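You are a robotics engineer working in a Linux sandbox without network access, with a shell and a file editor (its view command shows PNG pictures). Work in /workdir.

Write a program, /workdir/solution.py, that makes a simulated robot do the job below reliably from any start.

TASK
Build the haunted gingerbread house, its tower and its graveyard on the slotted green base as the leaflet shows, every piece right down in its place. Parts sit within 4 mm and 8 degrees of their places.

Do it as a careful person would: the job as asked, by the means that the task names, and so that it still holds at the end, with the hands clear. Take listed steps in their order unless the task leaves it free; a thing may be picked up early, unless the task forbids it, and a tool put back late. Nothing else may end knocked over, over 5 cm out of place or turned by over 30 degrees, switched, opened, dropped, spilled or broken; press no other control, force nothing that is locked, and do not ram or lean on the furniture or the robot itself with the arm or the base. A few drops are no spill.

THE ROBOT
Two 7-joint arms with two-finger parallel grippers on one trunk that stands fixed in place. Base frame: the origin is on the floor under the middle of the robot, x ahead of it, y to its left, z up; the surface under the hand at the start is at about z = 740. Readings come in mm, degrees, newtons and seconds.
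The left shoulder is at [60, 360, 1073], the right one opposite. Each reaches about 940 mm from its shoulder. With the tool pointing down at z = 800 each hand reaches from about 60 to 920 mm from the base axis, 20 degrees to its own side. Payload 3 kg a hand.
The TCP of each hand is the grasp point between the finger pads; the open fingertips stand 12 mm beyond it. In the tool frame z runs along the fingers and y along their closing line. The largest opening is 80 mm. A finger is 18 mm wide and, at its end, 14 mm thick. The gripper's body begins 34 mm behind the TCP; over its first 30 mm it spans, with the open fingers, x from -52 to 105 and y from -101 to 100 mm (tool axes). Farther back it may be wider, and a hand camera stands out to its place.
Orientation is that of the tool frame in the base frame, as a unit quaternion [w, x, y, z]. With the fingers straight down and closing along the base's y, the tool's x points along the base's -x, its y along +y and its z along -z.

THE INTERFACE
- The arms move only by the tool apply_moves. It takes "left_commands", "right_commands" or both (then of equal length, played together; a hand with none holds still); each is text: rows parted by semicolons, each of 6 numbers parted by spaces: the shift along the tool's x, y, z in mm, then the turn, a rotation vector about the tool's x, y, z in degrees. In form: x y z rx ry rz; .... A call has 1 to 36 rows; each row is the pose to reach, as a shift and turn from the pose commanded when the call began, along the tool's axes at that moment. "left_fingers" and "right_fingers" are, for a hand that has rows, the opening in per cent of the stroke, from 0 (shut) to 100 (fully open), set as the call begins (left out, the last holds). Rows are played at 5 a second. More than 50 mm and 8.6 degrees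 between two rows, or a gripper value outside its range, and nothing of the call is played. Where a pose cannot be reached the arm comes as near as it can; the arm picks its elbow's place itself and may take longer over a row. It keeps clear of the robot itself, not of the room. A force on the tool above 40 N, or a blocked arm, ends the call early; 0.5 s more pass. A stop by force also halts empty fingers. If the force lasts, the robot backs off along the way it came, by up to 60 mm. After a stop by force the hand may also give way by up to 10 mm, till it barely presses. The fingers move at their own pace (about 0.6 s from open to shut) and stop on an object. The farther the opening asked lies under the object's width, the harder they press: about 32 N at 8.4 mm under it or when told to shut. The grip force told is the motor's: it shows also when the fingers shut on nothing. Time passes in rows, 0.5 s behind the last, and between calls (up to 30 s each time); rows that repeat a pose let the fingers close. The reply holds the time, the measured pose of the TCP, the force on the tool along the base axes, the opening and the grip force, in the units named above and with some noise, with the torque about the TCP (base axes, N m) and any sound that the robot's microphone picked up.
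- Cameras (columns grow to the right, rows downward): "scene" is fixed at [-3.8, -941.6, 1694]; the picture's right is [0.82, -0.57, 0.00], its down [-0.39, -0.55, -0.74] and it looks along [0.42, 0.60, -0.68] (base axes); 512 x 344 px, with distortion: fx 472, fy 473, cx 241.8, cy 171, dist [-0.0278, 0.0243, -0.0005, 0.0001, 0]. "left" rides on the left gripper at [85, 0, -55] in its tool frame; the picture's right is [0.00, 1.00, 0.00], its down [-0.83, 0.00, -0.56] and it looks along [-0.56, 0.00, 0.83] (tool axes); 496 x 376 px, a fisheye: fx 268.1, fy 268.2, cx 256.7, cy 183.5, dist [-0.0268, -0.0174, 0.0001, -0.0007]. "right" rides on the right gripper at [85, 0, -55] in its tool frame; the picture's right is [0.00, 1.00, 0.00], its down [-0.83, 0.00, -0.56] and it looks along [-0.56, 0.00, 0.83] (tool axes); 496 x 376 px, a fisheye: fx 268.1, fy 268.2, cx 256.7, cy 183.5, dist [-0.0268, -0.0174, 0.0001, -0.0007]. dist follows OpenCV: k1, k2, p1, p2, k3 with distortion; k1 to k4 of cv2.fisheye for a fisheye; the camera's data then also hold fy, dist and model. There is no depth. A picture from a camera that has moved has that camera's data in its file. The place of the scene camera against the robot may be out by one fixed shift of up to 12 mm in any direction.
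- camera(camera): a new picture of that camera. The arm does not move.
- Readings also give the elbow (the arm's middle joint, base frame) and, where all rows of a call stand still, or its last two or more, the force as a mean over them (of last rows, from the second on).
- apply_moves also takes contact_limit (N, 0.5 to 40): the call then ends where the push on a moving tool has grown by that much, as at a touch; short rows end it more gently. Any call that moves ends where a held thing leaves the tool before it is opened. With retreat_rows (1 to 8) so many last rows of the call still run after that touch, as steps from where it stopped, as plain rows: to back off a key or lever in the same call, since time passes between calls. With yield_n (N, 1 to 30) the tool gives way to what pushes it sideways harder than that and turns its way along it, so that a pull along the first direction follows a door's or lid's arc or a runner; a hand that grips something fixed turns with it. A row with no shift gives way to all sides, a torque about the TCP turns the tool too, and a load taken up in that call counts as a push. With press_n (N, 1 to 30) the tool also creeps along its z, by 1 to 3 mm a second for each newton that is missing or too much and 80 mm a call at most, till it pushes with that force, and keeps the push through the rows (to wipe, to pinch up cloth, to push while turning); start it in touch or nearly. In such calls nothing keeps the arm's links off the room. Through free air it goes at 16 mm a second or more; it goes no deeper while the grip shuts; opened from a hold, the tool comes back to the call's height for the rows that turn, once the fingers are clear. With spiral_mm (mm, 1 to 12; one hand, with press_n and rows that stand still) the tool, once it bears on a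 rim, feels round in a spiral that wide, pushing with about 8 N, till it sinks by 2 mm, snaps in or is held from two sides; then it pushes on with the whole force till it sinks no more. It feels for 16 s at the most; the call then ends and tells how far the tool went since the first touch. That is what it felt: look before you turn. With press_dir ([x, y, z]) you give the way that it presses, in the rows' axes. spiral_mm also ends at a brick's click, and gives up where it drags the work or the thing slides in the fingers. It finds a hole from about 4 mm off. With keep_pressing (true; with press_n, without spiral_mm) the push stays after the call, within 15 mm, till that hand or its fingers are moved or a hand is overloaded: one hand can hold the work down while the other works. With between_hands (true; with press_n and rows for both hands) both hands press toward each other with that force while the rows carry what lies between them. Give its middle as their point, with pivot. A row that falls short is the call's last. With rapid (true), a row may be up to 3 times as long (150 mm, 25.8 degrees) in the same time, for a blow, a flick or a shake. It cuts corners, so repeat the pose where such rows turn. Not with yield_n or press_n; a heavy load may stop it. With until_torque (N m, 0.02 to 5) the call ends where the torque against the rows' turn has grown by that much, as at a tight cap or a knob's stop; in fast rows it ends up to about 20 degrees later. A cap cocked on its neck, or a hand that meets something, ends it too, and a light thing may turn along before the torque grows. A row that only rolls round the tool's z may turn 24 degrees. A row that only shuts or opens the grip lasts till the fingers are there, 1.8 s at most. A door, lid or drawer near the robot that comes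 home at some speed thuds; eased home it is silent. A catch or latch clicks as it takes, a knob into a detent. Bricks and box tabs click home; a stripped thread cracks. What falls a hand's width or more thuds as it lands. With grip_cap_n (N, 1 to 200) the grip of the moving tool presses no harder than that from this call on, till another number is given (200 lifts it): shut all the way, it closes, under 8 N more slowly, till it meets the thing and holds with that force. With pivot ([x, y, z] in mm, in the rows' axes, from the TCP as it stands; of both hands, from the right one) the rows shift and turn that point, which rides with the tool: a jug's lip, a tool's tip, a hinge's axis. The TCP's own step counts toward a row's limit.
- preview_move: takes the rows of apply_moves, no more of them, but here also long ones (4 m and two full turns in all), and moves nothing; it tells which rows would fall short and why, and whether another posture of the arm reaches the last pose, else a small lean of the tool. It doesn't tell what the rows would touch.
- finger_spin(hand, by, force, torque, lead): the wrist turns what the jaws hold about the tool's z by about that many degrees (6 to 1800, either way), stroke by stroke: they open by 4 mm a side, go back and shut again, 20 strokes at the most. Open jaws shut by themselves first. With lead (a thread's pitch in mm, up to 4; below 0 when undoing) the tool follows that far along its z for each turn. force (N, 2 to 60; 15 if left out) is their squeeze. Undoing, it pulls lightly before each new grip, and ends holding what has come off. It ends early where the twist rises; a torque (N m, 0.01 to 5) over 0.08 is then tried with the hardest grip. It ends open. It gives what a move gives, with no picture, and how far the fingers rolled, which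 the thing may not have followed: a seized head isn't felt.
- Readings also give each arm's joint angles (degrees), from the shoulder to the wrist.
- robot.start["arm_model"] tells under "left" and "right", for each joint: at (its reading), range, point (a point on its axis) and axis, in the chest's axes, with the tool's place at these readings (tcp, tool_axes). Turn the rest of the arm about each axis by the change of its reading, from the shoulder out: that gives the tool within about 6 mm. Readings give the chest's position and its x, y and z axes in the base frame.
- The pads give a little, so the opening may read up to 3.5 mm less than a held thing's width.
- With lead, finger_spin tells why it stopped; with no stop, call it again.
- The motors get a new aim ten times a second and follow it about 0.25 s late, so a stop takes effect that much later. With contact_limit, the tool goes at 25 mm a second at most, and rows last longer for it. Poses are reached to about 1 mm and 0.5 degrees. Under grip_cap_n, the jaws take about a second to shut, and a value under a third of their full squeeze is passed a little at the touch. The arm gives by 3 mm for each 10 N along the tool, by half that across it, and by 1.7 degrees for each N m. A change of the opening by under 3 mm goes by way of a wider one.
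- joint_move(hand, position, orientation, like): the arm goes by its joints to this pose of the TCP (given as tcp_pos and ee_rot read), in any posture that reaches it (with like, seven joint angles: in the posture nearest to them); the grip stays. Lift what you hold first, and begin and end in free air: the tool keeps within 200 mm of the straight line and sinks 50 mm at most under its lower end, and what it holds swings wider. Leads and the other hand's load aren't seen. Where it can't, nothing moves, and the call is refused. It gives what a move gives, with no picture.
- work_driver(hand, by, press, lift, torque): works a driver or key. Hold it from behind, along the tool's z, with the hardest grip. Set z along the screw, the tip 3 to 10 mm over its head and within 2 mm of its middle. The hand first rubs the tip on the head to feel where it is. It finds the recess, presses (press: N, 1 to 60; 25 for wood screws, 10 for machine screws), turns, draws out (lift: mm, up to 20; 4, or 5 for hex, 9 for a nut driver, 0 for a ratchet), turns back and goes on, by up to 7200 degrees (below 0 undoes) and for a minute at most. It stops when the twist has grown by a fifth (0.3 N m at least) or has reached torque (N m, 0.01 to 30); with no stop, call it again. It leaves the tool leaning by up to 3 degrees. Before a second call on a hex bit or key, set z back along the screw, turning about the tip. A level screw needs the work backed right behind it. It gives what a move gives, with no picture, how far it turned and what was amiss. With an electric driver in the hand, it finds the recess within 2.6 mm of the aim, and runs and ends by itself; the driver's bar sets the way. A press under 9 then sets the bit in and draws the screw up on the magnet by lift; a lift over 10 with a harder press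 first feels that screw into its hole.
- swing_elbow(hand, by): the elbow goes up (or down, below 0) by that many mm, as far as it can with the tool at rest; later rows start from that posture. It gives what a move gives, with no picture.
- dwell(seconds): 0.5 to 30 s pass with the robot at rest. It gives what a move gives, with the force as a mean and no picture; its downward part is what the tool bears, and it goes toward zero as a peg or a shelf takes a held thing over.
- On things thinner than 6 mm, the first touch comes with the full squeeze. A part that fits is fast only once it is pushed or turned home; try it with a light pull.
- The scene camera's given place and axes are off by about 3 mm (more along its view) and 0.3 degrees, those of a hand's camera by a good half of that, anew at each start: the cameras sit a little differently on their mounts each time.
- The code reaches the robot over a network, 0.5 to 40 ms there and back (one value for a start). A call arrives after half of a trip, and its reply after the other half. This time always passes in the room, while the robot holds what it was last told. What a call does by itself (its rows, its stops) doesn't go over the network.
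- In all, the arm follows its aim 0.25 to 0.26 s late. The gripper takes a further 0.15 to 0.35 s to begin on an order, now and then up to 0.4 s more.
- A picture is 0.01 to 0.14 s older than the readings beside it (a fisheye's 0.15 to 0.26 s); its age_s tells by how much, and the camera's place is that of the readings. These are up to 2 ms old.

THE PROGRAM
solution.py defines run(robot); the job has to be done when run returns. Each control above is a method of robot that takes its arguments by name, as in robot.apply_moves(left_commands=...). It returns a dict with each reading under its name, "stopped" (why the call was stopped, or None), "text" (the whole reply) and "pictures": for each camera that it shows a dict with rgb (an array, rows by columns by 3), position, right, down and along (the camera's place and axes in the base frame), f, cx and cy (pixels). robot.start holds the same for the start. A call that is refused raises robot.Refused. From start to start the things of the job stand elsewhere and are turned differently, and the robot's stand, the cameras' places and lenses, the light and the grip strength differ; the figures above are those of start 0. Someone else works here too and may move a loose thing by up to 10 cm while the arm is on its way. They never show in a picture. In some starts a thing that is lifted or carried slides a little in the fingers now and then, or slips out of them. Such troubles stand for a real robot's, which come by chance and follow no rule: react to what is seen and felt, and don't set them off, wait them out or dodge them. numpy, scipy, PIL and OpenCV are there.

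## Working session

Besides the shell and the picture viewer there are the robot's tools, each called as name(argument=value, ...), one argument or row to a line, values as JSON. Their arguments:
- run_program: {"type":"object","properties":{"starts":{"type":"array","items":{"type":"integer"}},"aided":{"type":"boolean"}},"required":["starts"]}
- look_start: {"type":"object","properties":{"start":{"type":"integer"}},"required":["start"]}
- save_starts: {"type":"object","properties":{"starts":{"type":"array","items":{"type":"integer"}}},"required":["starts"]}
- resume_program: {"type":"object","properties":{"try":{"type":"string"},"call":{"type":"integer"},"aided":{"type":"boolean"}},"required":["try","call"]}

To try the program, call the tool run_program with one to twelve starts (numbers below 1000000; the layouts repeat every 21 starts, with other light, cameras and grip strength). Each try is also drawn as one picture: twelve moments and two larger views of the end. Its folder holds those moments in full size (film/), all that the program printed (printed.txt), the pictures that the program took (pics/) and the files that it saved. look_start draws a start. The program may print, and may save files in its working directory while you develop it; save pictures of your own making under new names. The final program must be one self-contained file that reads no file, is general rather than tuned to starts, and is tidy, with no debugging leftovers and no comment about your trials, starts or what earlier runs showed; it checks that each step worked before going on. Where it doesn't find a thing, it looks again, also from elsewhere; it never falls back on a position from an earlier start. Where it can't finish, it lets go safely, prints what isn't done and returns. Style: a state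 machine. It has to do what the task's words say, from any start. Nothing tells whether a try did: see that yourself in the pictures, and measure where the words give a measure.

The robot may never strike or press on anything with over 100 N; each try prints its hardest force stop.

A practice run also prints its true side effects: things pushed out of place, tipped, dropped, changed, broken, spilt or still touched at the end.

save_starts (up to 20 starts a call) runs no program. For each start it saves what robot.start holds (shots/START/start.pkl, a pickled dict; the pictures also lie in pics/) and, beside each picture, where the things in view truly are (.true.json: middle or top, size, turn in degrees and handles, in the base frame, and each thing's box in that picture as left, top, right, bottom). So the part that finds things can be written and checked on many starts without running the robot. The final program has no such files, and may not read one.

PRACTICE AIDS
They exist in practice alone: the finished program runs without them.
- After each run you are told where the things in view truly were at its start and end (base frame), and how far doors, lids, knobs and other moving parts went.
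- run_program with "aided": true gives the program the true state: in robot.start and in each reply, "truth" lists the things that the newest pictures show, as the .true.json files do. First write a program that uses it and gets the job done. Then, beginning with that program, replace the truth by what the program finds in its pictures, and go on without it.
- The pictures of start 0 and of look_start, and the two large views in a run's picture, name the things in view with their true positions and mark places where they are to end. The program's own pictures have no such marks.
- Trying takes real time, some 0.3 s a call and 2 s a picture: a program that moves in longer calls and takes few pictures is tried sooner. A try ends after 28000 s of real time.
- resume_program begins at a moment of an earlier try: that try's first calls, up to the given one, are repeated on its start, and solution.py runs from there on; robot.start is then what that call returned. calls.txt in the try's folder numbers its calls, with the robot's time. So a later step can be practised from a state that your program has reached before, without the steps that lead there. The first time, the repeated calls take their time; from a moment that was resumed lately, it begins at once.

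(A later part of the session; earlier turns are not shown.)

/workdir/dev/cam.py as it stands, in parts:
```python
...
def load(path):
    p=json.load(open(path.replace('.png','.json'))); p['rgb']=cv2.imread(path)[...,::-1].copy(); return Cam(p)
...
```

View /workdir/start0/pics/000_scene.png

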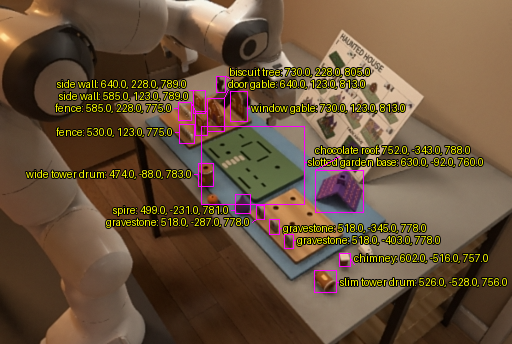

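```bash
cd /workdir && ls runs/006_start21/pics | grep png | wc -l && ls runs/009_start28/pics | grep png | wc -l && python dev/sheet.py runs/006_start21 0 24 4 0.8; cat dev/sheet.py; cat dev/lay.py dev/lay2.py; python dev/lay2.py 0 1 2 3 4 5 6 7 8 9 10 11 12 13 14 15 16 17 18 19 20
```

```text
38
19
35
import cv2,glob,sys,numpy as np
def sheet(fs,cols=4,out='/workdir/dev/a.png',scale=1,gamma=.75,flip=True,crop=None):
    ims=[]
    for f in fs:
        im=cv2.imread(f)
        if crop: im=im[crop[1]:crop[3],crop[0]:crop[2]]
        if flip and 'scene' not in f: im=im[::-1,::-1]
        im=(255*(im/255.)**gamma).astype(np.uint8)
        im=cv2.resize(im,None,fx=scale,fy=scale,interpolation=cv2.INTER_CUBIC if scale>1 else cv2.INTER_AREA)
        if ims and im.shape!=ims[0].shape: im=cv2.resize(im,ims[0].shape[1::-1])
        cv2.putText(im,f.split('/')[-1][:-4],(4,14),0,.5,(0,255,255),1)
        ims.append(im)
    while len(ims)%cols: ims.append(np.zeros_like(ims[0]))
    cv2.imwrite(out,np.vstack([np.hstack(ims[i:i+cols]) for i in range(0,len(ims),cols)]))
if __name__=='__main__':
    fs=sorted(glob.glob(sys.argv[1]+'/pics/*.png')); fs=[f for f in fs if '000_' not in f]
    a,b=int(sys.argv[2]),int(sys.argv[3])
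    print(len(fs)); sheet(fs[a:b],int(sys.argv[4]) if len(sys.argv)>4 else 4,scale=float(sys.argv[5]) if len(sys.argv)>5 else 1)
import json,glob,sys,pickle
def things(s):
    out={}
    for c in ['scene','left','right']:
        for t in json.load(open(f'/workdir/shots/{s}/pics/000_{c}.true.json'))['things']:
            out[(t['name'],tuple(t['centre']))]=t
    return list(out.values())
if __name__=='__main__':
  for s in map(int,sys.argv[1:]):
    d=pickle.load(open(f'/workdir/shots/{s}/start.pkl','rb'))
    print('== start',s,d['left_tcp_pos'],d['right_tcp_pos'],d['chest position'],d['pictures']['scene']['position'])
    for t in sorted(things(s),key=lambda t:t['name']):
        print('  ',t['name'],t['centre'],t['size'],t['yaw'],t['tilt'],t['foot_top_z'],{k:v for k,v in t.items() if k not in('name','centre','size','yaw','tilt','foot_top_z','box')} or '')
import sys,pickle
sys.path.insert(0,'/workdir/dev')
from lay import things
for s in map(int,sys.argv[1:]):
    T=things(s)
    d=pickle.load(open(f'/workdir/shots/{s}/start.pkl','rb'))
    def f(n):
        r=[t for t in T if t['name']==n]
        return ' '.join(f"({t['centre'][0]:.0f},{t['centre'][1]:.0f},{t['centre'][2]:.0f} y{t['yaw']:.0f} t{t['tilt']})" for t in r[:1])
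    print(s,len(T),'B',f('slotted garden base'),'DG',f('door gable'),'R',f('chocolate roof'),'C',f('chimney'),'W',f('wide tower drum'),'S',f('slim tower drum'),'P',f('spire'))
0 16 B (630,-92,760 y-90 t0) DG (640,123,813 y-90 t0) R (752,-343,788 y-58 t0) C (602,-516,757 y-123 t0) W (474,-88,783 y-145 t0) S (526,-528,756 y-1 t90) P (499,-231,781 y82 t0)
1 16 B (580,58,760 y-90 t0) DG (590,273,813 y-90 t0) R (715,-279,788 y114 t0) C (442,-327,769 y-36 t0) W (536,-368,760 y-167 t90) S (650,-165,777 y95 t0) P (418,-132,781 y53 t0)
2 16 B (630,-42,760 y-90 t0) DG (640,173,813 y-90 t0) R (790,-348,788 y-97 t0) C (779,-211,769 y-140 t0) W (479,-64,783 y141 t0) S (720,-497,756 y-165 t90) P (767,-115,781 y62 t0)
3 16 B (800,-47,760 y3 t0) DG (790,123,813 y-90 t0) R (816,-518,783 y97 t6) C (769,-210,769 y-126 t0) W (940,-236,783 y133 t0) S (715,-522,756 y-180 t90) P (854,-247,781 y153 t0)
4 16 B (730,-42,760 y-90 t0) DG (740,173,813 y-90 t0) R (899,-339,783 y28 t6) C (692,-428,769 y-127 t0) W (583,-161,783 y174 t0) S (570,-324,777 y-92 t0) P (884,-98,781 y-25 t0)
5 16 B (630,58,760 y-90 t0) DG (640,273,813 y-90 t0) R (757,-186,783 y180 t6) C (513,-354,757 y-50 t0) W (496,41,783 y-131 t0) S (763,34,777 y13 t0) P (692,-357,767 y-51 t31)
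6 16 B (630,108,760 y-90 t0) DG (640,323,813 y-90 t0) R (805,-215,787 y-118 t10) C (769,-46,769 y-113 t0) W (497,-12,783 y30 t0) S (764,12,777 y-56 t0) P (692,-144,779 y136 t31)
7 16 B (630,58,760 y-90 t0) DG (640,273,813 y-90 t0) R (786,-127,788 y-95 t0) C (473,-89,769 y151 t0) W (499,-331,783 y-47 t0) S (696,-273,777 y-176 t0) P (790,-278,781 y33 t0)
8 16 B (680,8,760 y-90 t0) DG (690,223,813 y-90 t0) R (820,-289,783 y8 t6) C (532,-203,769 y175 t0) W (654,-404,771 y-165 t0) S (828,-44,777 y-88 t0) P (735,-195,781 y9 t0)
9 16 B (730,-42,760 y-90 t0) DG (740,173,813 y-90 t0) R (847,-301,788 y-96 t0) C (735,-468,757 y44 t0) W (863,50,783 y33 t0) S (601,-95,777 y-79 t0) P (571,-269,781 y-78 t0)
10 16 B (580,58,760 y-90 t0) DG (590,273,813 y-90 t0) R (678,-204,788 y-90 t0) C (461,-361,757 y-168 t0) W (696,-317,783 y-166 t0) S (545,-365,765 y-157 t0) P (621,-355,769 y-25 t0)
11 16 B (580,58,760 y-90 t0) DG (590,273,813 y-90 t0) R (678,-204,788 y-90 t0) C (391,-181,757 y-2 t0) W (428,-26,783 y10 t0) S (430,82,777 y-13 t0) P (661,-314,781 y120 t0)
12 16 B (658,6,760 y78 t0) DG (640,223,813 y-90 t0) R (728,-254,788 y-90 t0) C (743,-355,769 y-130 t0) W (477,-227,783 y92 t0) S (494,21,777 y43 t0) P (641,-435,754 y109 t116)
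13 16 B (642,-58,760 y-173 t0) DG (690,123,813 y-90 t0) R (778,-326,788 y-93 t0) C (501,-395,757 y-74 t0) W (789,-461,783 y-129 t0) S (889,-299,756 y-93 t90) P (582,-555,754 y-70 t116)
14 16 B (630,58,760 y-90 t0) DG (640,273,813 y-90 t0) R (764,-178,788 y-95 t0) C (737,-286,769 y147 t0) W (481,31,783 y-2 t0) S (604,-367,765 y76 t0) P (515,-395,754 y-120 t116)
15 16 B (680,-92,760 y-90 t0) DG (690,123,813 y-90 t0) R (688,-529,782 y-179 t8) C (801,-459,769 y38 t0) W (778,-293,783 y57 t0) S (897,-392,756 y-92 t89) P (537,-476,781 y77 t0)
16 16 B (786,111,760 y1 t0) DG (740,273,813 y-90 t0) R (872,-248,783 y167 t6) C (667,-386,750 y-108 t84) W (817,-130,783 y-25 t0) S (770,-66,768 y165 t90) P (566,-173,781 y-112 t0)
17 16 B (630,58,760 y-90 t0) DG (640,273,813 y-90 t0) R (781,-236,783 y172 t6) C (494,-39,769 y119 t0) W (601,-360,771 y141 t0) S (690,-352,765 y80 t0) P (496,-374,754 y-13 t116)
18 16 B (721,-103,760 y-91 t0) DG (690,123,813 y-90 t0) R (796,-371,788 y-74 t0) C (717,-539,750 y169 t84) W (522,-413,783 y80 t0) S (621,-548,756 y-178 t90) P (539,-560,754 y4 t116)
19 16 B (710,-34,760 y-16 t0) DG (740,173,813 y-90 t0) R (858,-321,788 y28 t0) C (846,-189,769 y33 t0) W (771,-477,760 y176 t90) S (541,-297,765 y142 t0) P (692,-468,769 y-106 t0)
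20 16 B (730,-42,760 y-90 t0) DG (740,173,813 y-90 t0) R (914,-339,783 y161 t6) C (590,-112,769 y-1 t0) W (889,-213,783 y-14 t0) S (545,-218,765 y-137 t0) P (792,-328,781 y59 t0)
```

View /workdir/dev/a.png

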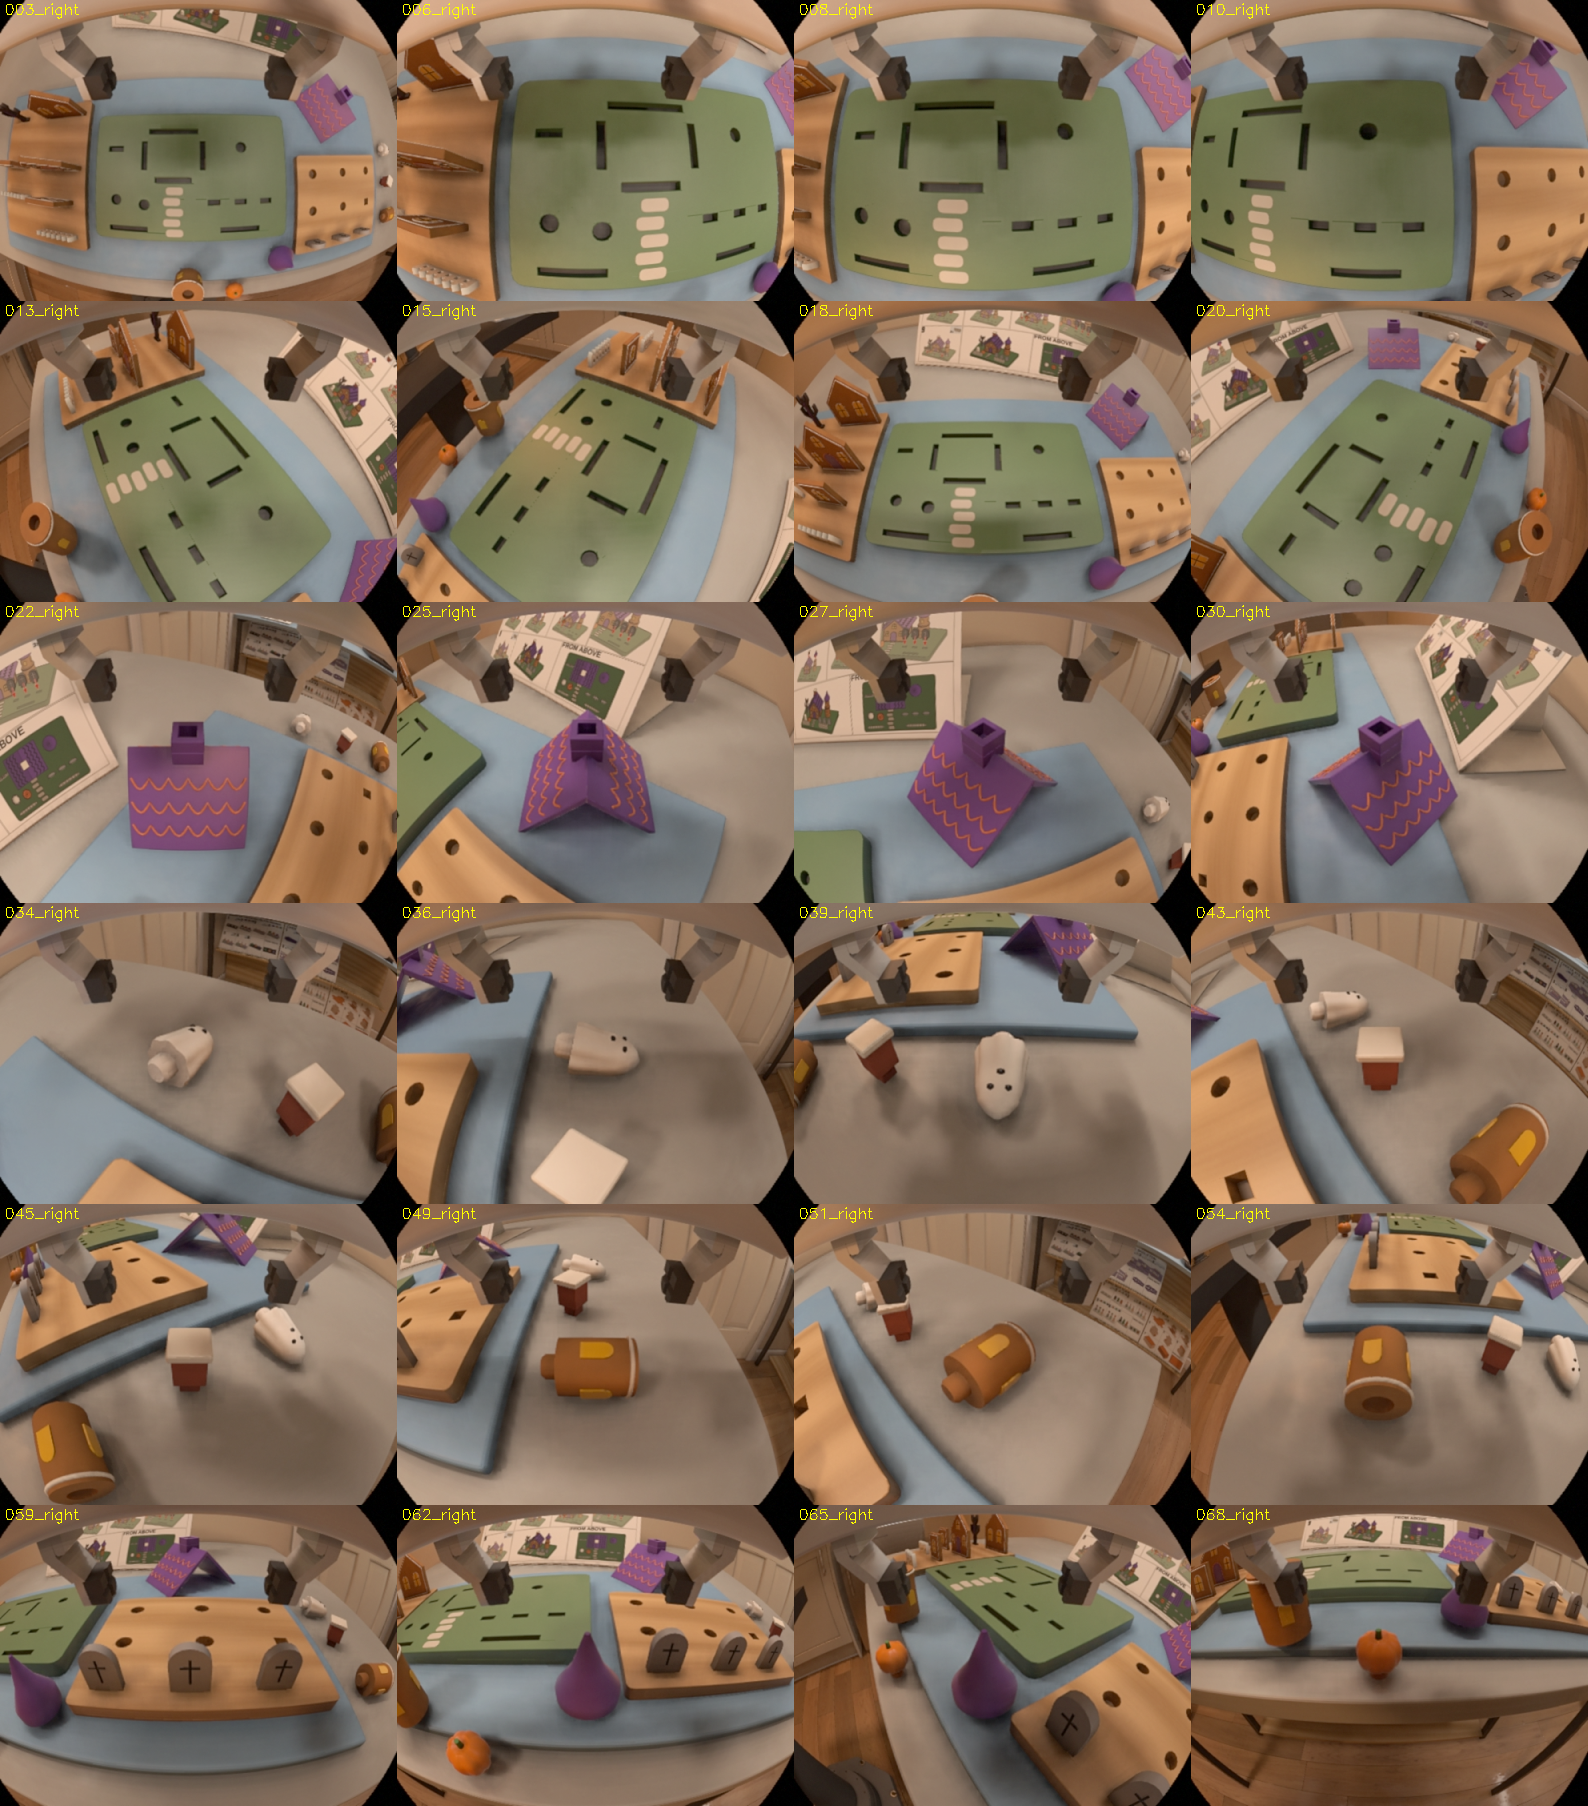

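```bash
cd /workdir && python dev/sheet.py runs/006_start21 24 40 4 0.8; cp dev/a.png dev/b.png; python dev/sheet.py runs/009_start28 0 20 4 0.8; cat dev/e1.py; python -c "
import json
L=json.load(open('runs/009_start28/log.json')); print(len(L)); print(str(L)[:1500])"; ls runs/009_start28 runs/009_start28/pics | head -60
```

```text
35
16
import json
def run(robot):
    m=Mv(robot); log=[]
    def show(h,name,p,az,op,lift=110,tilts=(),azs=(0,),panel=False):
        o='left' if h=='right' else 'right'; s=1 if h=='right' else -1
        R=Rz(az)@DOWN; p=np.array(p,float)
        m.go(h,[p[0],p[1],950],R,**{h+'_fingers':op})
        m.go(h,p+[0,0,25],R); m.go(h,p,R,step=15,hold=1)
        m.go(h,p,R,hold=3,**{h+'_fingers':0}); g=m.pose(h); gap=m.last[h+'_finger_gap']
        m.go(h,p+[0,0,20],R,step=10); m.go(h,[p[0],p[1],960],R)
        for a in azs:
            m.go(h,[540,-40*s,960],Rz(a)@DOWN,hold=2); c=robot.camera(camera=o)['pictures'][o]
            t=m.pose(h); log.append(dict(name=name,g=[g[0].tolist(),g[1].tolist()],t=[t[0].tolist(),t[1].tolist()],gap=gap,cam=o))
        for a in tilts:
            m.go(h,[540,-60*s,980],Rx(a*s)@DOWN,hold=2); robot.camera(camera=o)
            t=m.pose(h); log.append(dict(name=name,g=[g[0].tolist(),g[1].tolist()],t=[t[0].tolist(),t[1].tolist()],gap=gap,cam=o))
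        m.go(h,[p[0],p[1],960],R); m.go(h,p+[0,0,14],R,hold=1)
        if panel:
            m.last=robot.apply_moves(**{h+'_commands':'0 0 0 0 0 0'},press_n=8,spiral_mm=4); m.cmd[h]=m.pose(h); print(m.last['stopped'])
        else: m.go(h,p,R,step=8,hold=1)
        m.go(h,m.cmd[h][0],R,hold=3,**{h+'_fingers':op}); m.go(h,[p[0],p[1],950],R)
    m.go('right',[450,-350,1000],DOWN)
    m.go('left',[500,300,1000],DOWN)
    m.look('left',[540,165,915],Rz(-90)@Ry(-56)@DOWN)
    show('right','wide',[499,-331,808],0,80)
    show('right','slim',[696,-273,796],0,70)
    show('right','spire',[790,-278,778],0,80)
    show('right','grave',[518,-195,797],90,30,panel=True,azs=(0,))
    show('right','roof',[786,-127,822],-5,55,azs=(0,90),tilts=(50,))
    m.go('right',[450,-350,1000],DOWN)
    m.go('left',[450,350,1000],DOWN)
    m.go('right',[473,-89,950],Rz(61)@DOWN)
    m.look('left',[540,200,915],Rz(-90)@Ry(-56)@DOWN)
    show('right','chimney',[473,-89,778],61,55)
    m.go('right',[500,-300,1000],DOWN)
    m.go('left',[500,300,1000],DOWN)
    m.look('right',[540,-165,915],Rz(90)@Ry(-56)@DOWN)
    show('left','door',[640,273,858],-90,30,panel=True)
    show('left','window',[730,273,858],-90,30,panel=True)
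    show('left','tree',[730,378,847],-90,30,panel=True)
    show('left','side',[640,378,826],-90,30,panel=True)
    show('left','fence',[530,273,795],-90,30,panel=True)
    json.dump(log,open('log.json','w'))
13
[{'name': 'wide', 'g': [[499.0, -330.8, 808.6], [[-0.9999980000019999, -0.001999998000002, 0.0], [-0.001999998000002, 0.9999980000019999, 0.0], [-0.0, 0.0, -1.0]]], 't': [[540.4, -39.7, 960.1], [[-0.9999980000019999, -0.001999998000002, 0.0], [-0.001999998000002, 0.9999980000019999, 0.0], [-0.0, 0.0, -1.0]]], 'gap': 38.7, 'cam': 'left'}, {'name': 'slim', 'g': [[696.6, -273.0, 795.2], [[-1.0, 0.0, 0.0], [0.0, 1.0, 0.0], [0.0, 0.0, -1.0]]], 't': [[540.1, -40.1, 959.1], [[-1.0, 0.0, 0.0], [0.0, 1.0, 0.0], [0.0, 0.0, -1.0]]], 'gap': 31.9, 'cam': 'left'}, {'name': 'spire', 'g': [[790.2, -278.3, 777.4], [[-1.0, 0.0, 0.0], [0.0, 1.0, 0.0], [0.0, 0.0, -1.0]]], 't': [[539.7, -39.6, 960.0], [[-1.0, 0.0, 0.0], [0.0, 1.0, 0.0], [0.0, 0.0, -1.0]]], 'gap': 40.4, 'cam': 'left'}, {'name': 'grave', 'g': [[518.0, -195.5, 797.1], [[-0.0028288486545963165, -0.99999599879964, 0.0], [-0.99999599879964, 0.0028288486545963165, 0.0], [-0.0, 0.0, -1.0]]], 't': [[539.9, -39.7, 959.7], [[-0.9999980000040002, 1.999996000008001e-06, 0.0019999960000080005], [-1.999996000008001e-06, 0.9999980000040002, -0.0019999960000080005], [-0.0019999960000080005, -0.0019999960000080005, -0.9999960000080003]]], 'gap': 6.7, 'cam': 'left'}, {'name': 'roof', 'g': [[786.0, -126.8, 820.9], [[-0.9961257946671171, 0.08792265990097474, -0.0017340919068710642], [0.08791065926494103, 0.9961097938190724, 0.006082322363085243], [0.0022621198923542946, 0.005906313034590833, -0.9999799989399436]]], 't': [[541.1, -40.3, 960.1], [[-0.9
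runs/009_start28:
calls.txt
film
film.png
log.json
pics
printed.txt
solution.py

runs/009_start28/pics:
000_left.json
000_left.png
000_right.json
000_right.png
000_scene.json
000_scene.png
005_left.json
005_left.png
014_left.json
014_left.png
031_left.json
031_left.png
046_left.json
046_left.png
063_left.json
063_left.png
079_left.json
079_left.png
082_left.json
082_left.png
084_left.json
084_left.png
097_left.json
097_left.png
106_left.json
106_left.png
117_right.json
117_right.png
126_right.json
126_right.png
142_right.json
142_right.png
156_right.json
156_right.png
172_right.json
172_right.png
186_right.json
186_right.png
```

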